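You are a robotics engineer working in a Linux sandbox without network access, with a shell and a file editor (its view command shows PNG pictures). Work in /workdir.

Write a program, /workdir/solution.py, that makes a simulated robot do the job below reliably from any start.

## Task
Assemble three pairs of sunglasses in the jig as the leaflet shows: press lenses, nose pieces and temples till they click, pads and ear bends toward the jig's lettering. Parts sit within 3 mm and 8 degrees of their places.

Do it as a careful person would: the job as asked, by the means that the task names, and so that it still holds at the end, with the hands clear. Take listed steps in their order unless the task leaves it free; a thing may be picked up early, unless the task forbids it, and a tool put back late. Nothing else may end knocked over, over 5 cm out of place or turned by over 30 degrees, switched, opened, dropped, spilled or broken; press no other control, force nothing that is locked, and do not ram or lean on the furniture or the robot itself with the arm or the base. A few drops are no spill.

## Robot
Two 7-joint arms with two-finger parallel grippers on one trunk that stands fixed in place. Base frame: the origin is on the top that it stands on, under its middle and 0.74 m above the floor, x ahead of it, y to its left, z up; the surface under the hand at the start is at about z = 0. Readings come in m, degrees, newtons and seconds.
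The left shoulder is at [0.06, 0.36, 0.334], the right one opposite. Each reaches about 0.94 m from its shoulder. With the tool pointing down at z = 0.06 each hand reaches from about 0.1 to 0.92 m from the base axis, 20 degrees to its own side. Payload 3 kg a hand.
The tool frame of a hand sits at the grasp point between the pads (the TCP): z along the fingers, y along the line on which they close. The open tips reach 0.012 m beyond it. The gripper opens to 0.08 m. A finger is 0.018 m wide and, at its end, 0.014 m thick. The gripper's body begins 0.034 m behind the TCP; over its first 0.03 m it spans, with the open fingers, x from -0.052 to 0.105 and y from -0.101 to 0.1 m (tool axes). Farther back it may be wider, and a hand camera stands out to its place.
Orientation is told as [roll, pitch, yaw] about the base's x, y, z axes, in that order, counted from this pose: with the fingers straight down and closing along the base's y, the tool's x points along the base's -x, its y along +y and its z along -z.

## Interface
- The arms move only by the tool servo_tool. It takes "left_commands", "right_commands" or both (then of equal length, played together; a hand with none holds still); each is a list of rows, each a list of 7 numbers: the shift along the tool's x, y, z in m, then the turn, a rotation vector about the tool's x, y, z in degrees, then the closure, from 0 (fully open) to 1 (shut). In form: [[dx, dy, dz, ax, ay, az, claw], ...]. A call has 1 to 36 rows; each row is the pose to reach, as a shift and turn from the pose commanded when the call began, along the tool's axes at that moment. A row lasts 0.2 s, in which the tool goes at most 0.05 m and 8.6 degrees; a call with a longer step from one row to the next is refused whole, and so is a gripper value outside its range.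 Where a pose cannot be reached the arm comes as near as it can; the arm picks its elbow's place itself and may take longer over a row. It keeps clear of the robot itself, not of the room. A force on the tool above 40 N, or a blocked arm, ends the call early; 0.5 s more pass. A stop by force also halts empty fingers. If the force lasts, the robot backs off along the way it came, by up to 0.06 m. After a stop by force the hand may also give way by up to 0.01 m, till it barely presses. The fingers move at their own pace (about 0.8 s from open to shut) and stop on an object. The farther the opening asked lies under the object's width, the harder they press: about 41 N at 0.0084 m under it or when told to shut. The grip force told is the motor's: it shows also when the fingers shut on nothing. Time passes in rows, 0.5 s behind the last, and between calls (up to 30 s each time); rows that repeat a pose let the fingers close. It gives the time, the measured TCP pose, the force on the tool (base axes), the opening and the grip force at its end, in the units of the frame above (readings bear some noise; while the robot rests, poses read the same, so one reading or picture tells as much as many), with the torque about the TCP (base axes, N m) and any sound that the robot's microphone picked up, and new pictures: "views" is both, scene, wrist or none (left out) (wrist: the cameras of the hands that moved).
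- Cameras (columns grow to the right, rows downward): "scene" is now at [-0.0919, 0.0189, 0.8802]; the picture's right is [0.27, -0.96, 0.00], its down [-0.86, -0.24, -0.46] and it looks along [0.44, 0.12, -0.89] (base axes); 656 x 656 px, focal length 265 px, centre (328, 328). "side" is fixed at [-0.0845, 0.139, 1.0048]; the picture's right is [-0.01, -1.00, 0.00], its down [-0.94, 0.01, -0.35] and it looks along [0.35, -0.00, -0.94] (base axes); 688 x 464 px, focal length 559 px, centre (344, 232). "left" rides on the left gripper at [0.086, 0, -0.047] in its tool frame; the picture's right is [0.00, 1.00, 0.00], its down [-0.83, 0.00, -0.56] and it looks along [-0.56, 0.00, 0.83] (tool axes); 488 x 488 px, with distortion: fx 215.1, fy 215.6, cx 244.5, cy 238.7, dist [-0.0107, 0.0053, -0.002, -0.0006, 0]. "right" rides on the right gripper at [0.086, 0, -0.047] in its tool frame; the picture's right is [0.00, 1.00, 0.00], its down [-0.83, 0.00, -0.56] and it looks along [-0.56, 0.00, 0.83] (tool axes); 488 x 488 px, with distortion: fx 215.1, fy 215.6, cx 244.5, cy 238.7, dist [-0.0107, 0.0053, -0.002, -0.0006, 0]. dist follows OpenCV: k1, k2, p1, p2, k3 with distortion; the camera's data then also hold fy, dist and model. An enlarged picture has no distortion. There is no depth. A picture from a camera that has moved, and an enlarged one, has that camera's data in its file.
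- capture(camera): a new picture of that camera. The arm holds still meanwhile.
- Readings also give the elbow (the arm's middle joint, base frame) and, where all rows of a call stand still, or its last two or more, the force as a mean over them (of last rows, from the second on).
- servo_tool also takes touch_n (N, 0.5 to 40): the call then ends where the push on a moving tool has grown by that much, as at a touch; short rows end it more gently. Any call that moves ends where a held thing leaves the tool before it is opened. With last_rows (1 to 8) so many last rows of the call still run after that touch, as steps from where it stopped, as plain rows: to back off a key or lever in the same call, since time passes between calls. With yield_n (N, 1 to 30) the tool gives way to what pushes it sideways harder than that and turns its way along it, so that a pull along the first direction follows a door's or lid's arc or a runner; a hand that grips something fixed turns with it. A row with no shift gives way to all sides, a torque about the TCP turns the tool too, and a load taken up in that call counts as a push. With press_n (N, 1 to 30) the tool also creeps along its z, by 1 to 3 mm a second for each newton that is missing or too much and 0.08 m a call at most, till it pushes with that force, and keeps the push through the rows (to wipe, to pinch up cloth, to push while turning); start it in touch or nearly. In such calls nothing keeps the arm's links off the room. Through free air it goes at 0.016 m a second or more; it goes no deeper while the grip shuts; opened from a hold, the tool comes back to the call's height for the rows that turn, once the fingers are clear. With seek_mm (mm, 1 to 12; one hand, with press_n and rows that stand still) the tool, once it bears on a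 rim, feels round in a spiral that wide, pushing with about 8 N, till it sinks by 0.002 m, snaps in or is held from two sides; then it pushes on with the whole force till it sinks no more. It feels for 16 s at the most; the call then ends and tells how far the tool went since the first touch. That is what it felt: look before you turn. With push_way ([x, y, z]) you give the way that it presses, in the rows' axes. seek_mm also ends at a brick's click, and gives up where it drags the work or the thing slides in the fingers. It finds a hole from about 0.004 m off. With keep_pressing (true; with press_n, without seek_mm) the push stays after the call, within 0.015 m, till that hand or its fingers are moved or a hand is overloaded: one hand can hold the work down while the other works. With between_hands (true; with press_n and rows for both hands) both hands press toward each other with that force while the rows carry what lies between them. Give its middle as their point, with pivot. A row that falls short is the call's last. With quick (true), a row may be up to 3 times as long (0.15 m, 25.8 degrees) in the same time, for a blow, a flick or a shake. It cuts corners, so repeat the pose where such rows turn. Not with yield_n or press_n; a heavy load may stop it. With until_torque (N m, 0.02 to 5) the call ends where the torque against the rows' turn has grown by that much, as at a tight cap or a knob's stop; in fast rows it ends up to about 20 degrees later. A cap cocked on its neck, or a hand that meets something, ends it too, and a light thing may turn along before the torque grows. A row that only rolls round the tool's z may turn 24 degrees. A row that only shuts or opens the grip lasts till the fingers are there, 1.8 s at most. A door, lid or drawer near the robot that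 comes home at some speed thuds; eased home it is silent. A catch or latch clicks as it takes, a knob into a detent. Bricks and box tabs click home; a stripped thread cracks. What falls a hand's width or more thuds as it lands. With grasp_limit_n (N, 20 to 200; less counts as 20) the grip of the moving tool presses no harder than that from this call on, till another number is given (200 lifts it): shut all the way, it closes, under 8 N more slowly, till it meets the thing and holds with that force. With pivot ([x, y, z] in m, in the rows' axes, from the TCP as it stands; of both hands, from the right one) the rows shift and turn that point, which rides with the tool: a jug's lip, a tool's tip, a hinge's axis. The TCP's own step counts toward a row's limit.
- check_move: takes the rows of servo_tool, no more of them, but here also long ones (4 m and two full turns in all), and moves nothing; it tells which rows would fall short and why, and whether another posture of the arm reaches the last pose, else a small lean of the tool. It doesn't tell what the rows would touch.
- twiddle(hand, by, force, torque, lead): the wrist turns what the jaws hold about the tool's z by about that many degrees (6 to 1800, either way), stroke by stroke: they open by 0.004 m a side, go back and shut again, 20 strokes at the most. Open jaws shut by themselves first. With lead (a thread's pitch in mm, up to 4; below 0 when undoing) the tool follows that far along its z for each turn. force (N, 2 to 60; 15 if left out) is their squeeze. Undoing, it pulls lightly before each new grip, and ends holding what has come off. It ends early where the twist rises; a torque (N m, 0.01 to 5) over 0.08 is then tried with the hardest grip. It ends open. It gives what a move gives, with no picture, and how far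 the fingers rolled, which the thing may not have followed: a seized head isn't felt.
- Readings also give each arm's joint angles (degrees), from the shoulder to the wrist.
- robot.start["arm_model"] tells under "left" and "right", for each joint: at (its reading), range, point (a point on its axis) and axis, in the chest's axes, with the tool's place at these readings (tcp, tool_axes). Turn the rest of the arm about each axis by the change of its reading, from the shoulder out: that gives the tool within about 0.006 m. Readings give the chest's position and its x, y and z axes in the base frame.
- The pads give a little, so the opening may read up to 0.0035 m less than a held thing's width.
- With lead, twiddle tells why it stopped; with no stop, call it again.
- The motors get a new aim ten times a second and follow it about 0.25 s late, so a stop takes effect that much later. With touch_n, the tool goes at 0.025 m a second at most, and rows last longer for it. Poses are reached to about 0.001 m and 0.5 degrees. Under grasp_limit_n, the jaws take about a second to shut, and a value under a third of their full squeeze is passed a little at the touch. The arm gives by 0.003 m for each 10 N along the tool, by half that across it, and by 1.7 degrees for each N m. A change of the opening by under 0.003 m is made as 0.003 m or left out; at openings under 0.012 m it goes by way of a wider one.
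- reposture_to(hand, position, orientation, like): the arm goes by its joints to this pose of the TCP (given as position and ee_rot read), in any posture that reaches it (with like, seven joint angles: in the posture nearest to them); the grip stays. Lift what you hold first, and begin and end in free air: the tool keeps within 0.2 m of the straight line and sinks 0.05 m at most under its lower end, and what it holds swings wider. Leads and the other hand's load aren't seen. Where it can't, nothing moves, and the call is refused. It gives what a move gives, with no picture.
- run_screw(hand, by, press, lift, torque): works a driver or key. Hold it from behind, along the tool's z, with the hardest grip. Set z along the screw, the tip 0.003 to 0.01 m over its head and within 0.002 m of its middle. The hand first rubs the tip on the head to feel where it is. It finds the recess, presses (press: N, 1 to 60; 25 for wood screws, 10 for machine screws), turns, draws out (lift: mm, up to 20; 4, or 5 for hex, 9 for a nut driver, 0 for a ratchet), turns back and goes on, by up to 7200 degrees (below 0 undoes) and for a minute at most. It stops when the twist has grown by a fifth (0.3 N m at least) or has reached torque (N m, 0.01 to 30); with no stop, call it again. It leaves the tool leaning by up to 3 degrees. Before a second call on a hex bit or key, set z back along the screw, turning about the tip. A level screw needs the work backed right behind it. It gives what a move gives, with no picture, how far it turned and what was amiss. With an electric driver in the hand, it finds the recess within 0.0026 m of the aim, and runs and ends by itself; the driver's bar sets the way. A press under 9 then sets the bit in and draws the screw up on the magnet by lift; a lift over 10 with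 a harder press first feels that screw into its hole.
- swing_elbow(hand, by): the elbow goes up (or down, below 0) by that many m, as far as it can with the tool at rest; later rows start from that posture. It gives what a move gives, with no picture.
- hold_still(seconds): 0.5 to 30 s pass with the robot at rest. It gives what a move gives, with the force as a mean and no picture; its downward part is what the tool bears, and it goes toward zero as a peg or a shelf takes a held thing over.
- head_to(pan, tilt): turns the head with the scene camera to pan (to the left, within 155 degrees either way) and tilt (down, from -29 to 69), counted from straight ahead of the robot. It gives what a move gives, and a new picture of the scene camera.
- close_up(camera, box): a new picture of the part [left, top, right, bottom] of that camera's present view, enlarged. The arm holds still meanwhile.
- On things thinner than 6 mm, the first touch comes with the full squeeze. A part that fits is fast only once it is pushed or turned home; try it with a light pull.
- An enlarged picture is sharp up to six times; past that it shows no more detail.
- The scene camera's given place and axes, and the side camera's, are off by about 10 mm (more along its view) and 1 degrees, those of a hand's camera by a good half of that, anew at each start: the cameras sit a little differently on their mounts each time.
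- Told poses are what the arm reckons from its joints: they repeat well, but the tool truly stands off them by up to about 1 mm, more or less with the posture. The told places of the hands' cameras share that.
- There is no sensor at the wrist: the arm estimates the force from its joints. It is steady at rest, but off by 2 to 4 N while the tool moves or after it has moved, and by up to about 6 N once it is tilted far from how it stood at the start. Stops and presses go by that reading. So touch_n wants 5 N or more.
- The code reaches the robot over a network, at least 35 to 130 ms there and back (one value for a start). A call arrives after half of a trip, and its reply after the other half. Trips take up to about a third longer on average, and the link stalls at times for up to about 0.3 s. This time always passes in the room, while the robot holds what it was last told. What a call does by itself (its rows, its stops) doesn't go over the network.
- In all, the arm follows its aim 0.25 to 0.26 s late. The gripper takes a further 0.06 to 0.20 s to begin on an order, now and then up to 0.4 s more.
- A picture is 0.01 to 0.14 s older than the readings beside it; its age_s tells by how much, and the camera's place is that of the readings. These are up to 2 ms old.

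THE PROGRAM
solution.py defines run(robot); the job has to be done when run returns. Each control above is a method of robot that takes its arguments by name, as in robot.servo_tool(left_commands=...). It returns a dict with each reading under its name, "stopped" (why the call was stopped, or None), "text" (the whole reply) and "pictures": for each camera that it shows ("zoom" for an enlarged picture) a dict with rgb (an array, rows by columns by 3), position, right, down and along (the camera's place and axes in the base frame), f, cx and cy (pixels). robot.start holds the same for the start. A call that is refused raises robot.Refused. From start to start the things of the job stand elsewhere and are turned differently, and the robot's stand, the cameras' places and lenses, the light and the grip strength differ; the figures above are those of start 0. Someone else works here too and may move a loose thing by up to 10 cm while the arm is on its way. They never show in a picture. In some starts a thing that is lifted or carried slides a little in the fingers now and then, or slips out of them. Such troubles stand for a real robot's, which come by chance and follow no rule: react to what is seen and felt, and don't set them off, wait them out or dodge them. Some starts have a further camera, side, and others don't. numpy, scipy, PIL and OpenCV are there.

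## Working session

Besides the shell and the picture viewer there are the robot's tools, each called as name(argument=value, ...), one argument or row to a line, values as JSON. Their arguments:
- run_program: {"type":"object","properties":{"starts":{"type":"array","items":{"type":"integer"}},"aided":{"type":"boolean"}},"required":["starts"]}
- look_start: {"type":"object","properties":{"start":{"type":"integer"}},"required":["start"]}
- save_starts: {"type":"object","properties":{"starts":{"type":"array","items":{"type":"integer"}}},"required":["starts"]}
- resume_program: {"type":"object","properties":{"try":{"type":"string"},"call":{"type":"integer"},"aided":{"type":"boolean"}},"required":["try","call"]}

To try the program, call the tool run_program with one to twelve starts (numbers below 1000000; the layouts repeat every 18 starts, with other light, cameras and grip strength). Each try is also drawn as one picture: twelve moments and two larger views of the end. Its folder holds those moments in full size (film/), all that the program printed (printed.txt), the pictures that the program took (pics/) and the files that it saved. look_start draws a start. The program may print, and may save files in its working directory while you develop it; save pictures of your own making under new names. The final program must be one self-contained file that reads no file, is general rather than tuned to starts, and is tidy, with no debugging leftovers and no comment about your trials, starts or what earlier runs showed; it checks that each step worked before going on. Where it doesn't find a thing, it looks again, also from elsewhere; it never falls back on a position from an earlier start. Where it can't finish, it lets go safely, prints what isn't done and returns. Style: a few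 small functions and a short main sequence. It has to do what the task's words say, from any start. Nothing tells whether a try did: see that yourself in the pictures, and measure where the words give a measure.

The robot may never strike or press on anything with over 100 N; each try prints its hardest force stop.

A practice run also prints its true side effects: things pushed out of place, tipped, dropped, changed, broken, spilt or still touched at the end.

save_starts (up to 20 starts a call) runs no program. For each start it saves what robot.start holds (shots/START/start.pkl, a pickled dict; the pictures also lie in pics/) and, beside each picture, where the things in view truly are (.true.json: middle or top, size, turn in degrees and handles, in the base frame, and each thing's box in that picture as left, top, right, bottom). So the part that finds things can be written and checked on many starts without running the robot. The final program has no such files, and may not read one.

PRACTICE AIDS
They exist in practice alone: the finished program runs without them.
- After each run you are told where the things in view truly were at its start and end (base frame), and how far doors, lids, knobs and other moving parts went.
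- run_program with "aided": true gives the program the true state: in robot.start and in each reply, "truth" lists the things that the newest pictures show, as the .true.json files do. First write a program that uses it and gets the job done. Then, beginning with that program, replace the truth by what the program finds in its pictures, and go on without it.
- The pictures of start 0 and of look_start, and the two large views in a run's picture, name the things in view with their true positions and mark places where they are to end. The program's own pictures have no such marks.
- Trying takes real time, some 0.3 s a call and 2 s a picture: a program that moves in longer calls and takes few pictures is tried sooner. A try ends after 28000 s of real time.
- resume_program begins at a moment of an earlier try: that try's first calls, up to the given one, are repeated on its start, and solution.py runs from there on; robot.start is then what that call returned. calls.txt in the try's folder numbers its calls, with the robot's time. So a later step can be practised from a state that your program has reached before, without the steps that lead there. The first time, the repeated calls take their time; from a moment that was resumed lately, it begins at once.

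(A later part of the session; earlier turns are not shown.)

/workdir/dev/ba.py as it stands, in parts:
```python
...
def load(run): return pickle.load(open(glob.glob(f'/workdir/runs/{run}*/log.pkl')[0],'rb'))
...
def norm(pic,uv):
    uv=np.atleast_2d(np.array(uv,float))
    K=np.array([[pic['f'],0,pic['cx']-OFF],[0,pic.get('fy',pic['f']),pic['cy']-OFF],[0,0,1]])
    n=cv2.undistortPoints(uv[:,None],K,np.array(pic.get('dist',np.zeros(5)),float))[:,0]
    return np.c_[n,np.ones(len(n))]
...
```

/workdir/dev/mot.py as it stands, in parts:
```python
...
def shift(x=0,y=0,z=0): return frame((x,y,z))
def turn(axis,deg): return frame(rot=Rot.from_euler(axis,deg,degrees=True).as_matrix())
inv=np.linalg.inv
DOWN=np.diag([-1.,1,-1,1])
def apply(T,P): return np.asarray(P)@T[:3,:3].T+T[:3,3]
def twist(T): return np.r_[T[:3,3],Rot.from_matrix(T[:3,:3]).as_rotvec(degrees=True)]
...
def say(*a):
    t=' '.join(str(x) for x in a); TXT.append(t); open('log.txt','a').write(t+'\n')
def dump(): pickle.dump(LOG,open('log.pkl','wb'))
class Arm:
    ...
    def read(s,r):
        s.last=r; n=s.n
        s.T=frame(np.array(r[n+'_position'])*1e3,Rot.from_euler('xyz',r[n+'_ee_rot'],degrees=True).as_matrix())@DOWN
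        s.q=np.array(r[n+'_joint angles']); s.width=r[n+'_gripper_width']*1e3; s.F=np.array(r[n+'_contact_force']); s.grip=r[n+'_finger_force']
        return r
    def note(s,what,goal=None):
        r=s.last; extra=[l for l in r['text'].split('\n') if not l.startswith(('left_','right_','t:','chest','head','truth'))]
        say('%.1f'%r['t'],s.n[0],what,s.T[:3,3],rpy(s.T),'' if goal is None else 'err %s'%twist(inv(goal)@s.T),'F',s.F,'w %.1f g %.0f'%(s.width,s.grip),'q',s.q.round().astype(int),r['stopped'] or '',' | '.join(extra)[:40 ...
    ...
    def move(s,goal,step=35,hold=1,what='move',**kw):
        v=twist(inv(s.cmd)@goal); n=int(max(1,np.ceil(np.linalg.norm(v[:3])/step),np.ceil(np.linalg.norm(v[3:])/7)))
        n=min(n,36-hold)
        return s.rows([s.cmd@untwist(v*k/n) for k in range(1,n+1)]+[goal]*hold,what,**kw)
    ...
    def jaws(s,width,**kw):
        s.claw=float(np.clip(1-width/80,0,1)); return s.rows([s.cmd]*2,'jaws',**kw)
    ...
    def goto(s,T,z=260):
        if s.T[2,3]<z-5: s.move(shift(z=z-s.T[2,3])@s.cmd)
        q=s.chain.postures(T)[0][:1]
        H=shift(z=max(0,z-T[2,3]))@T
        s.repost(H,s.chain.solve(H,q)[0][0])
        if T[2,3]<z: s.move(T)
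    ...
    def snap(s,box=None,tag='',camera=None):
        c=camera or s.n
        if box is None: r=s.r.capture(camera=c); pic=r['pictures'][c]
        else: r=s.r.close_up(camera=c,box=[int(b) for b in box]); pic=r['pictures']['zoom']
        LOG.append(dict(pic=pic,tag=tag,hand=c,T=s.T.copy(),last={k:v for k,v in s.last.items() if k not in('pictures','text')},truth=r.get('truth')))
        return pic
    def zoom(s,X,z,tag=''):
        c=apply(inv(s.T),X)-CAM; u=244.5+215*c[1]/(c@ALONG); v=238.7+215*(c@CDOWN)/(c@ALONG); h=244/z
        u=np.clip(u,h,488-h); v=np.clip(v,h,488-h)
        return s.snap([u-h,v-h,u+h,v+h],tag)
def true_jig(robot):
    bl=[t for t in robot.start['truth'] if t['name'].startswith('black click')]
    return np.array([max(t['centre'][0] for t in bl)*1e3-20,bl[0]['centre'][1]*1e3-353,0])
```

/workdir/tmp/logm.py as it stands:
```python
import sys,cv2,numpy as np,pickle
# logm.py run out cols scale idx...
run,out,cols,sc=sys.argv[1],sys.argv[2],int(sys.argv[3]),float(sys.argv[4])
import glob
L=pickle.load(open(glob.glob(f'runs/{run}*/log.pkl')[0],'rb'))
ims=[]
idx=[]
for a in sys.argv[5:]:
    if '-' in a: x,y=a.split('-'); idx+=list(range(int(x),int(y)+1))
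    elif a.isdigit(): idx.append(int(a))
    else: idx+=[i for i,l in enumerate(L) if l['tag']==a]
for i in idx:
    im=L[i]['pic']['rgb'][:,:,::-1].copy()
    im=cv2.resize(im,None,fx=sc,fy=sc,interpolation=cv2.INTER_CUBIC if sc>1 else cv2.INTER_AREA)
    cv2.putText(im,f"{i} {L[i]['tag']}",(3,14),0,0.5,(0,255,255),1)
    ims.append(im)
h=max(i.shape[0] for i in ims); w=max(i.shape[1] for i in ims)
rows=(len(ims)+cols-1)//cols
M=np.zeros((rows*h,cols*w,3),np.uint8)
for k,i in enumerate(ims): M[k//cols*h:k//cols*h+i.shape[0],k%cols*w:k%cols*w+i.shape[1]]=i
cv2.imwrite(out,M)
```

View /workdir/tmp/a.png

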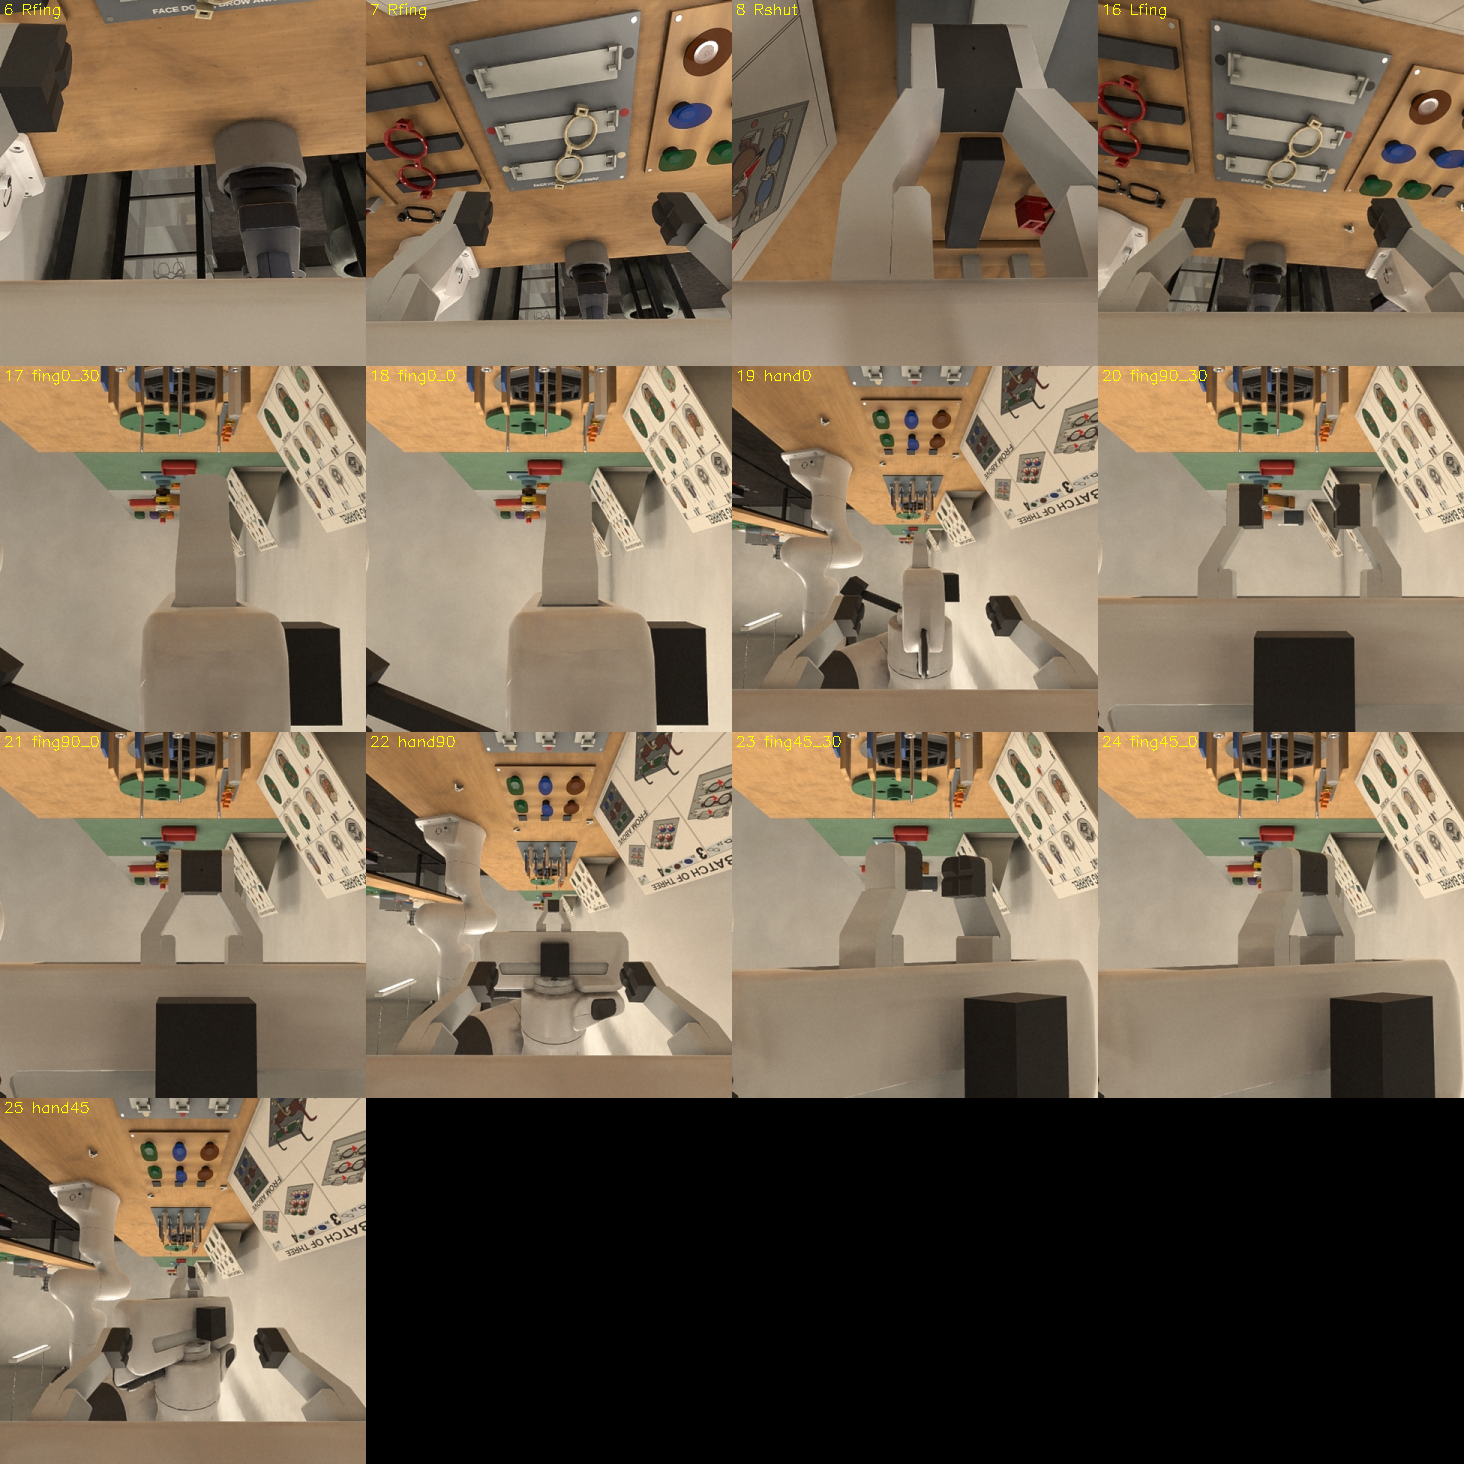

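```bash
cd /workdir; python - <<'EOF'
s=open('dev/mot.py').read()
s=s.replace("if not l.startswith(('left_','right_','t:','chest','head','truth'))]","if not l.startswith(('left_','right_','t:','chest','head','truth','left joints','right joints'))]")
s+='''
def truth(robot,name,near=None,camera='side'):
    T=[t for t in robot.capture(camera=camera)['truth'] if name in t['name']]
    if near is not None: T.sort(key=lambda t:np.linalg.norm(np.array(t['centre'][:2])*1e3-near[:2]))
    if not T: say('TRUTH none',name); return None
    t=T[0]; say('TRUTH',t['name'],t['centre'],t['yaw'],t['tilt'],t['foot_top_z']); return t
'''
open('dev/mot.py','w').write(s)
EOF
cat > solution.py <<'EOF'
import sys; sys.path.insert(0,'/workdir/dev')
from mot import *
def run(robot):
    try: main(robot)
    finally: dump()
def hand(A,tag): A.zoom(apply(A.T,[0,0,10]),2.2,tag)
def main(robot):
    L, R = Arm(robot, 'left'), Arm(robot, 'right')
    J=true_jig(robot); say('J',J)
    L.goto(shift(300,420,480)@DOWN)
    for name,row in (('cream',-72),('red',0),('black',72)):
        t=[t for t in robot.start['truth'] if t['name'].startswith(name+' sun')][0]
        F=shift(t['centre'][0]*1e3,t['centre'][1]*1e3,t['foot_top_z'][0]*1e3)@turn('z',t['yaw']+90)
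        G=shift(0,0,13.2)@turn('z',180 if name!='cream' else 0)@DOWN
        R.jaws(52); R.goto(F@shift(z=30)@G,200); hand(R,name+'_over')
        R.move(F@G,touch_n=5); hand(R,name+'_down')
        R.jaws(0,grasp_limit_n=20); hand(R,name+'_shut')
        R.move(shift(z=40)@R.cmd); hand(R,name+'_lift'); truth(robot,name+' sun',camera='right')
        N=shift(J[0]+row,J[1],13)
        R.goto(N@shift(z=15)@G,200); hand(R,name+'_above'); truth(robot,name+' sun',camera='right')
        R.move(N@G@shift(z=1),touch_n=5); hand(R,name+'_in')
        R.jaws(52); R.move(shift(z=60)@R.cmd); hand(R,name+'_left'); truth(robot,name+' sun',camera='right')
    # lens
    for name,row,w,side in (('blue',-72,34,-1),('brown',0,45,-1),('green',72,38,-1)):
        t=[t for t in robot.start['truth'] if name in t['name'] and t['centre'][1]*1e3>J[1]-190][0]
        F=shift(t['centre'][0]*1e3,t['centre'][1]*1e3,24)@turn('z',t['yaw']+90)
        G=shift(0,0,11.5)@turn('z',90)@DOWN
        R.jaws(w+10); R.goto(F@shift(z=20)@G,150)
        R.move(F@G); hand(R,name+'_down')
        R.jaws(0,grasp_limit_n=20); hand(R,name+'_shut')
        R.move(shift(z=40)@R.cmd); hand(R,name+'_lift'); truth(robot,name,R.T[:3,3],camera='right')
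        N=shift(J[0]+row,J[1]+33*side,13+6.4)
        R.move(N@shift(z=40)@G);R.move(N@shift(z=8)@G); hand(R,name+'_above')
        R.move(N@G@shift(z=2),touch_n=5); hand(R,name+'_in'); truth(robot,name,R.T[:3,3],camera='right')
        R.jaws(w+8); R.move(shift(z=30)@R.cmd); hand(R,name+'_left'); truth(robot,name,R.T[:3,3],camera='right')
        R.jaws(0); G=shift(0,0,12)@turn('z',0)@DOWN
        R.move(N@shift(z=20)@G); R.move(N@shift(z=-6)@G,touch_n=5)
        for k in range(7):
            r=R.move(R.cmd@shift(z=2),hold=2)
            if r['stopped'] or 'click' in r['text'].split('truth')[0]: break
        R.move(N@shift(z=30)@G); hand(R,name+'_pressed'); truth(robot,name,R.T[:3,3],camera='right')
EOF
```

```text
(no output)
```

run_program(
  starts=[7],
  aided=true,
)

```text
start 7: the program crashed; ended at 53 s after 49 calls; force stops 0; side effects: none; picture: runs/007_start7/film.png
truly, at the start (base frame, m): black sunglass front middle [0.193, 0.278, 0.006], turned 71.0 degrees; red sunglass front middle [0.348, 0.229, 0.024], turned 162.0 degrees; cream sunglass front middle [0.326, 0.001, 0.019], turned -19.0 degrees; square green lens middle [0.293, -0.14, 0.024], turned -90.0 degrees; black click-in temple middle [0.385, 0.373, 0.078], turned 180.0 degrees; square green lens middle [0.296, -0.205, 0.024], turned -90.0 degrees; black click-in temple middle [0.345, 0.373, 0.078], turned 180.0 degrees; nose piece middle [0.254, -0.345, 0.005], turned 109.0 degrees; round brown lens middle [0.437, -0.14, 0.024], turned -90.0 degrees; red click-in temple middle [0.305, 0.373, 0.078], turned 180.0 degrees; round brown lens middle [0.437, -0.212, 0.024], turned -90.0 degrees; red click-in temple middle [0.265, 0.373, 0.078], turned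 180.0 degrees; nose piece middle [0.143, -0.162, 0.005], turned 134.0 degrees; oval blue lens middle [0.365, -0.14, 0.024], turned -90.0 degrees; cream click-in temple middle [0.465, 0.373, 0.078], turned 180.0 degrees; oval blue lens middle [0.369, -0.221, 0.024], turned -83.0 degrees
truly, at the end (base frame, m): black sunglass front middle [0.193, 0.278, 0.006], turned 71.0 degrees; red sunglass front middle [0.365, 0.02, 0.019], turned -90.0 degrees; cream sunglass front middle [0.293, 0.02, 0.019], turned -90.0 degrees; square green lens middle [0.293, -0.14, 0.024], turned -90.0 degrees; black click-in temple middle [0.385, 0.373, 0.078], turned 180.0 degrees; square green lens middle [0.296, -0.205, 0.024], turned -90.0 degrees; black click-in temple middle [0.345, 0.373, 0.078], turned 180.0 degrees; nose piece middle [0.254, -0.345, 0.005], turned 109.0 degrees; round brown lens middle [0.437, -0.14, 0.024], turned -90.0 degrees; red click-in temple middle [0.305, 0.373, 0.078], turned 180.0 degrees; round brown lens middle [0.437, -0.212, 0.024], turned -90.0 degrees; red click-in temple middle [0.265, 0.373, 0.078], turned 180.0 degrees; nose piece middle [0.143, -0.162, 0.005], turned 134.0 degrees; oval blue lens middle [0.365, -0.14, 0.024], turned -90.0 degrees; cream click-in temple middle [0.465, 0.373, 0.078], turned 180.0 degrees; oval blue lens middle [0.369, -0.221, 0.024], turned -83.0 degrees
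Traceback (most recent call last):
  File "solution.py", line 4, in run
    try: main(robot)
         ~~~~^^^^^^^
  File "solution.py", line 15, in main
    R.jaws(52); R.goto(F@shift(z=30)@G,200); hand(R,name+'_over')
                ~~~~~~^^^^^^^^^^^^^^^^^^^^^
  File "/workdir/dev/mot.py", line 93, in goto
    s.repost(H,s.chain.solve(H,q)[0][0])
    ~~~~~~~~^^^^^^^^^^^^^^^^^^^^^^^^^^^^
  File "/workdir/dev/mot.py", line 87, in repost
    s.read(s.r.reposture_to(hand=s.n,position=[float(v) for v in T[:3,3]/1e3],orientation=[float(v) for v in rpy(T)],like=[float(v) for v in like]))
           ~~~~~~~~~~~~~~~~^^^^^^^^^^^^^^^^^^^^^^^^^^^^^^^^^^^^^^^^^^^^^^^^^^^^^^^^^^^^^^^^^^^^^^^^^^^^^^^^^^^^^^^^^^^^^^^^^^^^^^^^^^^^^^^^^^^^^^^^
Refused: it found no way there; nothing moved
```

```bash
cd /workdir; cat > tmp/lg.sh <<'EOF'
#!/bin/bash
# lg.sh run from to : compact log
sed -n "${2:-1},${3:-999}p" runs/$1*/log.txt | grep -v ' repost \[' | sed -E 's/ q \[[^]]*\]//; s/ +/ /g; s/\[ /[/g; s/ \]/]/g; s/stopped in row [0-9]+ \((left|right) hand\): //; s/the force on the tool changed by as much as was asked;/TOUCH/' | cut -c1-${4:-200}
EOF
chmod +x tmp/lg.sh; tmp/lg.sh 007; python tmp/logm.py 007 tmp/a.png 4 0.7 0-6 13
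```

```text
J [365. 20. 0.]
3.3 r jaws [647.6 -2.8 328.8] [0. -0.1 0.] err [0.1 0. 0.2 0. 0. 0.] F [0.1 -0.1 0.] w 52.1 g 0 
7.5 r move [326.1 1.3 56.3] [0. 0. 70.8] err [-0.32 0. -0.1 0. 0. 0.2] F [-0.6 -1.1 2.5] w 52.1 g 0 
9.6 r move [325.9 1. 26.1] [0.1 0. 70.8] err [0.03 0.09 0.1 -0.1 -0. 0.2] F [-0.8 -1. 1.1] w 52.1 g 0 
15.3 r jaws [325.9 1. 26.] [0.1 0. 70.8] err [0.03 0.09 0.2 -0.1 -0. 0.2] F [-0.8 -1. 1.1] w 27.7 g 18 
16.6 r move [326. 0.8 66.1] [0.1 0. 70.8] err [0.19 -0.07 0.1 -0.1 -0. 0.2] F [-1.3 -0.2 0.3] w 27.7 g 18 
TRUTH cream sunglass front [0.326, 0.001, 0.059] -19.0 0 [0.053, 0.065]
18.2 r move [325.9 1. 200.3] [0.1 0.1 70.8] err [0.03 0.09 -0.2 -0.1 0.1 0.2] F [-0.9 -0.8 0.1] w 27.7 g 18 
22.5 r move [292.9 19.8 41.4] [0.1 0. 0.1] err [0.1 -0.2 -0.2 -0.1 0. -0.1] F [-0.2 0.6 1.] w 27.7 g 18 
TRUTH cream sunglass front [0.293, 0.02, 0.035] -90.0 0 [0.029, 0.041]
24.2 r move [292.9 19.7 25.7] [0.1 0. 0.1] err [0.1 -0.3 -0.5 -0.1 0. -0.1] F [-1.4 -1. 3.8] w 27.7 g 18 TOUCH the commanded pose now lies on the row's line, as far along as the tool got stopped in ro
25.4 r jaws [292.9 19.6 25.6] [0.1 0. 0.1] err [0. -0.1 0.1 0. -0. 0.] F [-1.2 -0.3 1.3] w 51.7 g 0 
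26.6 r move [292.7 19.4 85.6] [0.1 0. 0.1] err [0.2 -0.3 0.1 0. -0. 0.] F [-1.7 0. 1.] w 51.7 g 0 
TRUTH cream sunglass front [0.293, 0.02, 0.019] -90.0 0 [0.013, 0.025]
27.6 r jaws [292.6 19.5 85.4] [0.1 0. 0.1] err [0.3 -0.2 0.3 0. -0. 0.] F [-1.9 -0.1 1.] w 51.7 g 0 
29.2 r move [292.8 20. 200.4] [0.1 0. 0.1] err [0.1 0.3 -0.1 0. -0. 0.] F [0.3 0.2 -0.3] w 51.7 g 0 
33.0 r move [347.7 228.9 61.2] [0. 0.2 71.8] err [0.19 0.25 0. -0. 0.2 0.2] F [-1.5 -0.3 2.] w 51.7 g 0 
35.0 r move [347.9 228.7 31.2] [0. 0.2 71.8] err [0.32 0. -0. -0. 0.2 0.2] F [0. -1. 2.5] w 51.7 g 0 
37.2 r jaws [347.9 228.7 31.2] [0. 0.2 71.8] err [0.32 0. -0. -0. 0.2 0.2] F [0.1 -1. 2.5] w 27.4 g 18 
38.5 r move [347.9 228.8 71.2] [0. 0.2 71.8] err [0.22 0.03 -0. -0. 0.2 0.2] F [-1. -0.8 1.1] w 27.4 g 18 
TRUTH red sunglass front [0.348, 0.229, 0.064] 162.0 0 [0.058, 0.07]
40.2 r move [347.6 229. 200.4] [0. 0. 71.9] err [0.12 0.38 -0.4 0. 0. 0.1] F [-0.3 -0.2 -1.2] w 27.4 g 18 
45.5 r move [365.3 20. 41.5] [-0.1 0.1 179.8] err [0.3 0. -0.3 0.1 0.1 0.2] F [-0.3 0.1 0.3] w 27.4 g 17 
TRUTH red sunglass front [0.365, 0.02, 0.034] -90.0 0 [0.028, 0.04]
47.2 r move [365.1 20.2 25.6] [-0.1 0.1 179.8] err [0.1 -0.2 -0.4 0.1 0.1 0.2] F [-0.2 0.3 1.7] w 27.4 g 18 TOUCH the commanded pose now lies on the row's line, as far along as the tool got stopped in
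48.6 r jaws [365.1 20.2 25.5] [-0.1 0.1 179.8] err [-0. 0. 0.1 -0. -0. 0.] F [0. 0.3 0.6] w 52.1 g 0 
49.8 r move [365.1 19.8 86.] [-0.1 0.1 179.7] err [0. 0.4 -0.4 -0. 0. 0.1] F [-0.5 0.1 0.3] w 52.1 g 0 
TRUTH red sunglass front [0.365, 0.02, 0.019] -90.0 0 [0.013, 0.025]
50.9 r jaws [365.1 19.9 85.8] [-0.1 0.1 179.8] err [0. 0.3 -0.2 -0. -0. 0.] F [-0.6 0.2 0.4] w 52.1 g 0 
52.4 r move [364.9 19.9 200.] [-0.1 0.1 179.8] err [-0.2 0.3 -0.2 -0. -0. 0.] F [-0.7 -0.3 -0.4] w 52.1 g 0 
```

View /workdir/tmp/a.png

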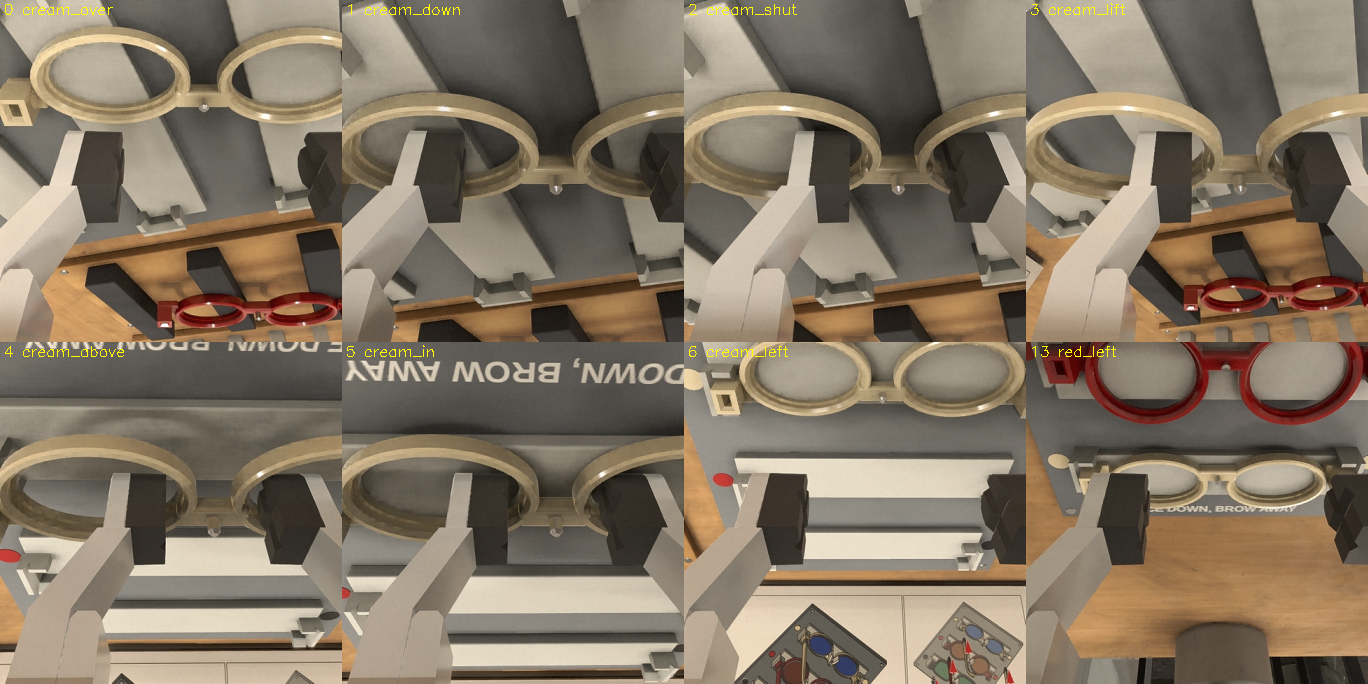

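```bash
cd /workdir; python - <<'EOF'
s=open('solution.py').read()
s=s.replace("G=shift(0,0,13.2)@turn('z',180 if name!='cream' else 0)@DOWN","G=shift(0,0,13.2)@turn('z',180 if name=='red' else 0)@DOWN")
s=s.replace("""        R.jaws(52); R.goto(F@shift(z=30)@G,200); hand(R,name+'_over')
""","""        R.jaws(52)
        if name=='black':
            for f in (0,180):
                v=twist(inv(R.cmd)@F@G@turn('z',f)); r=robot.check_move(right_commands=[[*(v[:3]/1e3),*v[3:],0]]); say(r.keys(),r['text'][:700])
        R.goto(F@shift(z=30)@G,200); hand(R,name+'_over')
""")
open('solution.py','w').write(s)
EOF
```

```text
(no output)
```

run_program(
  starts=[7],
  aided=true,
)

```text
start 7: the program crashed; ended at 53 s after 51 calls; force stops 0; side effects: none; picture: runs/008_start7/film.png
truly, at the start (base frame, m): black sunglass front middle [0.193, 0.278, 0.006], turned 71.0 degrees; red sunglass front middle [0.348, 0.229, 0.024], turned 162.0 degrees; cream sunglass front middle [0.326, 0.001, 0.019], turned -19.0 degrees; square green lens middle [0.293, -0.14, 0.024], turned -90.0 degrees; black click-in temple middle [0.385, 0.373, 0.078], turned 180.0 degrees; square green lens middle [0.296, -0.205, 0.024], turned -90.0 degrees; black click-in temple middle [0.345, 0.373, 0.078], turned 180.0 degrees; nose piece middle [0.254, -0.345, 0.005], turned 109.0 degrees; round brown lens middle [0.437, -0.14, 0.024], turned -90.0 degrees; red click-in temple middle [0.305, 0.373, 0.078], turned 180.0 degrees; round brown lens middle [0.437, -0.212, 0.024], turned -90.0 degrees; red click-in temple middle [0.265, 0.373, 0.078], turned 180.0 degrees; nose piece middle [0.143, -0.162, 0.005], turned 134.0 degrees; oval blue lens middle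 [0.365, -0.14, 0.024], turned -90.0 degrees; cream click-in temple middle [0.465, 0.373, 0.078], turned 180.0 degrees; oval blue lens middle [0.369, -0.221, 0.024], turned -83.0 degrees
truly, at the end (base frame, m): black sunglass front middle [0.193, 0.278, 0.006], turned 71.0 degrees; red sunglass front middle [0.365, 0.02, 0.019], turned -90.0 degrees; cream sunglass front middle [0.293, 0.02, 0.019], turned -90.0 degrees; square green lens middle [0.293, -0.14, 0.024], turned -90.0 degrees; black click-in temple middle [0.385, 0.373, 0.078], turned 180.0 degrees; square green lens middle [0.296, -0.205, 0.024], turned -90.0 degrees; black click-in temple middle [0.345, 0.373, 0.078], turned 180.0 degrees; nose piece middle [0.254, -0.345, 0.005], turned 109.0 degrees; round brown lens middle [0.437, -0.14, 0.024], turned -90.0 degrees; red click-in temple middle [0.305, 0.373, 0.078], turned 180.0 degrees; round brown lens middle [0.437, -0.212, 0.024], turned -90.0 degrees; red click-in temple middle [0.265, 0.373, 0.078], turned 180.0 degrees; nose piece middle [0.143, -0.162, 0.005], turned 134.0 degrees; oval blue lens middle [0.365, -0.14, 0.024], turned -90.0 degrees; cream click-in temple middle [0.465, 0.373, 0.078], turned 180.0 degrees; oval blue lens middle [0.369, -0.221, 0.024], turned -83.0 degrees
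Traceback (most recent call last):
  File "solution.py", line 4, in run
    try: main(robot)
         ~~~~^^^^^^^
  File "solution.py", line 19, in main
    R.goto(F@shift(z=30)@G,200); hand(R,name+'_over')
    ~~~~~~^^^^^^^^^^^^^^^^^^^^^
  File "/workdir/dev/mot.py", line 93, in goto
    s.repost(H,s.chain.solve(H,q)[0][0])
    ~~~~~~~~^^^^^^^^^^^^^^^^^^^^^^^^^^^^
  File "/workdir/dev/mot.py", line 87, in repost
    s.read(s.r.reposture_to(hand=s.n,position=[float(v) for v in T[:3,3]/1e3],orientation=[float(v) for v in rpy(T)],like=[float(v) for v in like]))
           ~~~~~~~~~~~~~~~~^^^^^^^^^^^^^^^^^^^^^^^^^^^^^^^^^^^^^^^^^^^^^^^^^^^^^^^^^^^^^^^^^^^^^^^^^^^^^^^^^^^^^^^^^^^^^^^^^^^^^^^^^^^^^^^^^^^^^^^^
Refused: it found no way there; nothing moved
```

```bash
cd /workdir; tail -n 22 runs/008*/log.txt | cut -c1-900 | tail -n 12; tail -n 5 runs/008*/calls.txt | cut -c1-200
```

```text
40.0 r move [347.5 228.6 199.9] [ 0.1 -0.1 72.1] err [ 0.53  0.35  0.2  -0.1  -0.1  -0.1 ] F [-0.7 -0.5 -0.7] w 27.4 g 18 q [ 63  26   1 102  -1  52  -8]  
43.6 r repost [  51    1    0  139    0   40 -129] [364.9  20.2 200.1] [  0.2   0.2 179.9] err [-0.1 -0.2 -0.1 -0.2  0.2  0.1] F [-0.1  1.   1.9] w 27.4 g 18 q [  47    1    4  139   -1   40 -128]  
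45.3 r move [365.   20.2  40.7] [ -0.1  -0.  179.8] err [ 0.  -0.2  0.5  0.1  0.   0.2] F [ 0.3 -0.4  0.5] w 27.4 g 18 q [  49   24    2  138   -2   18 -127]  
TRUTH red sunglass front [0.365, 0.02, 0.034] -90.0 0 [0.027, 0.04]
47.2 r move [365.2  20.5  25.6] [ -0.1  -0.  179.8] err [ 0.2 -0.5 -0.4  0.1  0.   0.2] F [ 0.1 -0.5  1.3] w 27.4 g 18 q [  49   27    2  138   -3   16 -127] stopped in row 2 (right hand): the force on the tool changed by as much as was asked; the commanded pose now lies on the row's line, as far along as the tool got stopped in row 2 (right hand): the force on the tool changed by as much as was asked; the commanded pose now lies on the row's line, as far along as the tool got
48.6 r jaws [365.2  20.5  25.6] [ -0.1  -0.  179.8] err [0. 0. 0. 0. 0. 0.] F [ 0.  -0.1  1.2] w 52.1 g 0 q [  49   27    2  138   -3   16 -127]  
49.8 r move [365.6  20.1  86.4] [ -0.1  -0.  179.8] err [ 0.4  0.4 -0.8  0.   0.   0. ] F [-0.5 -0.1  0.4] w 52.1 g 0 q [  48   17    3  140   -2   24 -127]  
TRUTH red sunglass front [0.365, 0.02, 0.019] -90.0 0 [0.013, 0.025]
50.8 r jaws [365.6  20.2  86.2] [ -0.1  -0.  179.8] err [ 0.4  0.3 -0.6  0.   0.   0. ] F [-0.5 -0.1  0.4] w 52.1 g 0 q [  48   17    3  140   -2   24 -127]  
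dict_keys(['stopped', 'text', 'every row is in reach', 'truth', 'pictures']) every row is in reach
dict_keys(['stopped', 'text', 'right hand would fall short', 'truth', 'pictures']) right hand would fall short: row 1 (row 1: the arm would meet the robot's body; short by 0.063 m and 31.0 degrees; no clear posture reaches the last pose from here)
52.5 r move [364.9  20.6 200. ] [ -0.1  -0.  179.8] err [-0.3 -0.1 -0.6  0.   0.   0. ] F [-0.6 -0.4 -0.2] w 52.1 g 0 q [  46    1    6  139    0   40 -128]  
46 49.9 s capture
47 50.8 s servo_tool
48 50.9 s check_move
49 50.9 s check_move
50 52.5 s servo_tool
```

View /workdir/runs/008_start7/film.png

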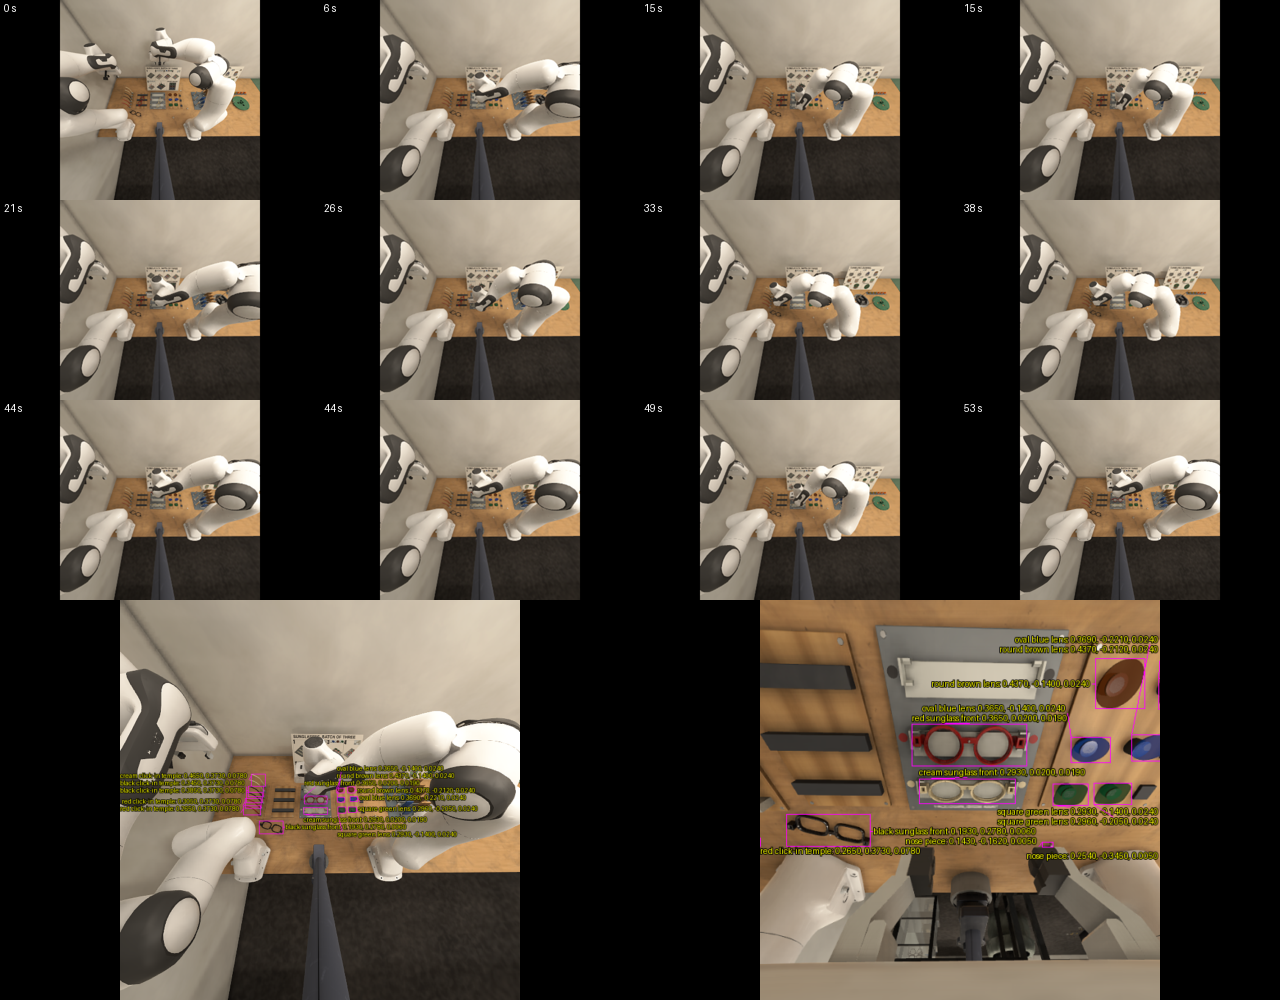

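```bash
cd /workdir; cat > solution.py <<'EOF'
import sys; sys.path.insert(0,'/workdir/dev')
from mot import *
def run(robot):
    try: main(robot)
    finally: dump()
def hand(A,tag): A.zoom(apply(A.T,[0,0,10]),2.0,tag)
def main(robot):
    S=pickle.load(open('/workdir/shots/7/start.pkl','rb')); say(list(robot.start.keys())[-6:])
    L, R = Arm(robot, 'left',S), Arm(robot, 'right',S)
    J=np.array([365,20,0.]); name='black'; row=72
    F=shift(193,278,0)@turn('z',161); G=shift(0,0,13.2)@DOWN
    R.jaws(52); R.goto(shift(40,-150,70)@F@G,200)
    rows=[twist(inv(R.cmd)@shift(z=z)@F@G) for z in (70,0,100,150,200,250,300)]
    say(robot.check_move(right_commands=[[*(v[:3]/1e3),*v[3:],0] for v in rows])['text'][:700])
    R.move(F@shift(z=70)@G); R.snap([0,0,488,488],'near')
    R.move(F@shift(z=10)@G)
    R.move(F@G,touch_n=5); hand(R,name+'_down')
    R.jaws(0,grasp_limit_n=20)
    R.move(shift(z=70)@R.cmd); R.move(shift(40,-150,0)@R.cmd)
    N=shift(J[0]+row,J[1],13)
    R.goto(N@shift(z=15)@G,200)
    R.move(N@G@shift(z=1),touch_n=5)
    R.jaws(52); R.move(shift(z=60)@R.cmd); hand(R,name+'_left'); truth(robot,name+' sun',camera='right')
    # lens
    for name,row,w,side in (('blue',-72,34,-1),('brown',0,45,-1),('green',72,38,-1)):
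        F=shift(J[0]+{'blue':0,'brown':72,'green':-72}[name],J[1]-160,24)
        G=shift(0,0,11.5)@turn('z',90)@DOWN
        R.jaws(w+10); R.goto(F@shift(z=20)@G,150)
        R.move(F@G); hand(R,name+'_down')
        R.jaws(0,grasp_limit_n=20); hand(R,name+'_shut')
        R.move(shift(z=40)@R.cmd); hand(R,name+'_lift'); truth(robot,name,R.T[:3,3],camera='right')
        N=shift(J[0]+row,J[1]+33*side,13+6.4)
        R.move(N@shift(z=40)@G);R.move(N@shift(z=8)@G); hand(R,name+'_above')
        R.move(N@G@shift(z=2),touch_n=5); hand(R,name+'_in'); truth(robot,name,R.T[:3,3],camera='right')
        R.jaws(w+8); R.move(shift(z=30)@R.cmd); hand(R,name+'_left'); truth(robot,name,R.T[:3,3],camera='right')
        R.jaws(0); G=shift(0,0,12)@turn('z',90)@DOWN
        R.move(N@shift(z=10)@G); R.move(N@shift(z=-6)@G,touch_n=5)
        for k in range(7):
            r=R.move(R.cmd@shift(z=2),hold=2)
            if r['stopped'] or 'click' in r['text'].split('truth')[0]: break
        R.move(N@shift(z=30)@G); hand(R,name+'_pressed'); truth(robot,name,R.T[:3,3],camera='right')
EOF
```

```text
(no output)
```

resume_program(
  try="008_start7",
  call=50,
  aided=true,
)

```text
start 7: the program ran to its end; ended at 170 s after 122 calls; force stops 3, the hardest at 40 N; side effects: sun green lens is still touched; picture: runs/009_start7/film.png
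truly, at the start (base frame, m): black sunglass front middle [0.193, 0.278, 0.006], turned 71.0 degrees; red sunglass front middle [0.348, 0.229, 0.024], turned 162.0 degrees; cream sunglass front middle [0.326, 0.001, 0.019], turned -19.0 degrees; square green lens middle [0.293, -0.14, 0.024], turned -90.0 degrees; black click-in temple middle [0.385, 0.373, 0.078], turned 180.0 degrees; square green lens middle [0.296, -0.205, 0.024], turned -90.0 degrees; black click-in temple middle [0.345, 0.373, 0.078], turned 180.0 degrees; nose piece middle [0.254, -0.345, 0.005], turned 109.0 degrees; round brown lens middle [0.437, -0.14, 0.024], turned -90.0 degrees; red click-in temple middle [0.305, 0.373, 0.078], turned 180.0 degrees; round brown lens middle [0.437, -0.212, 0.024], turned -90.0 degrees; red click-in temple middle [0.265, 0.373, 0.078], turned 180.0 degrees; nose piece middle [0.143, -0.162, 0.005], turned 134.0 degrees; oval blue lens middle [0.365, -0.14, 0.024], turned -90.0 degrees; cream click-in temple middle [0.465, 0.373, 0.078], turned 180.0 degrees; oval blue lens middle [0.369, -0.221, 0.024], turned -83.0 degrees
truly, at the end (base frame, m): black sunglass front middle [0.437, 0.02, 0.019], turned -90.0 degrees; red sunglass front middle [0.365, 0.02, 0.019], turned -90.0 degrees; cream sunglass front middle [0.293, 0.02, 0.019], turned -90.0 degrees; square green lens middle [0.437, -0.013, 0.016], turned -90.0 degrees; black click-in temple middle [0.385, 0.373, 0.078], turned 180.0 degrees; square green lens middle [0.296, -0.205, 0.024], turned -90.0 degrees; black click-in temple middle [0.345, 0.373, 0.078], turned 180.0 degrees; nose piece middle [0.254, -0.345, 0.005], turned 109.0 degrees; round brown lens middle [0.365, -0.013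, 0.016], turned -91.0 degrees; red click-in temple middle [0.305, 0.373, 0.078], turned 180.0 degrees; round brown lens middle [0.437, -0.212, 0.024], turned -90.0 degrees; red click-in temple middle [0.265, 0.373, 0.078], turned 180.0 degrees; nose piece middle [0.143, -0.162, 0.005], turned 134.0 degrees; oval blue lens middle [0.293, -0.013, 0.016], turned -90.0 degrees; cream click-in temple middle [0.465, 0.373, 0.078], turned 180.0 degrees; oval blue lens middle [0.369, -0.221, 0.024], turned -83.0 degrees
```

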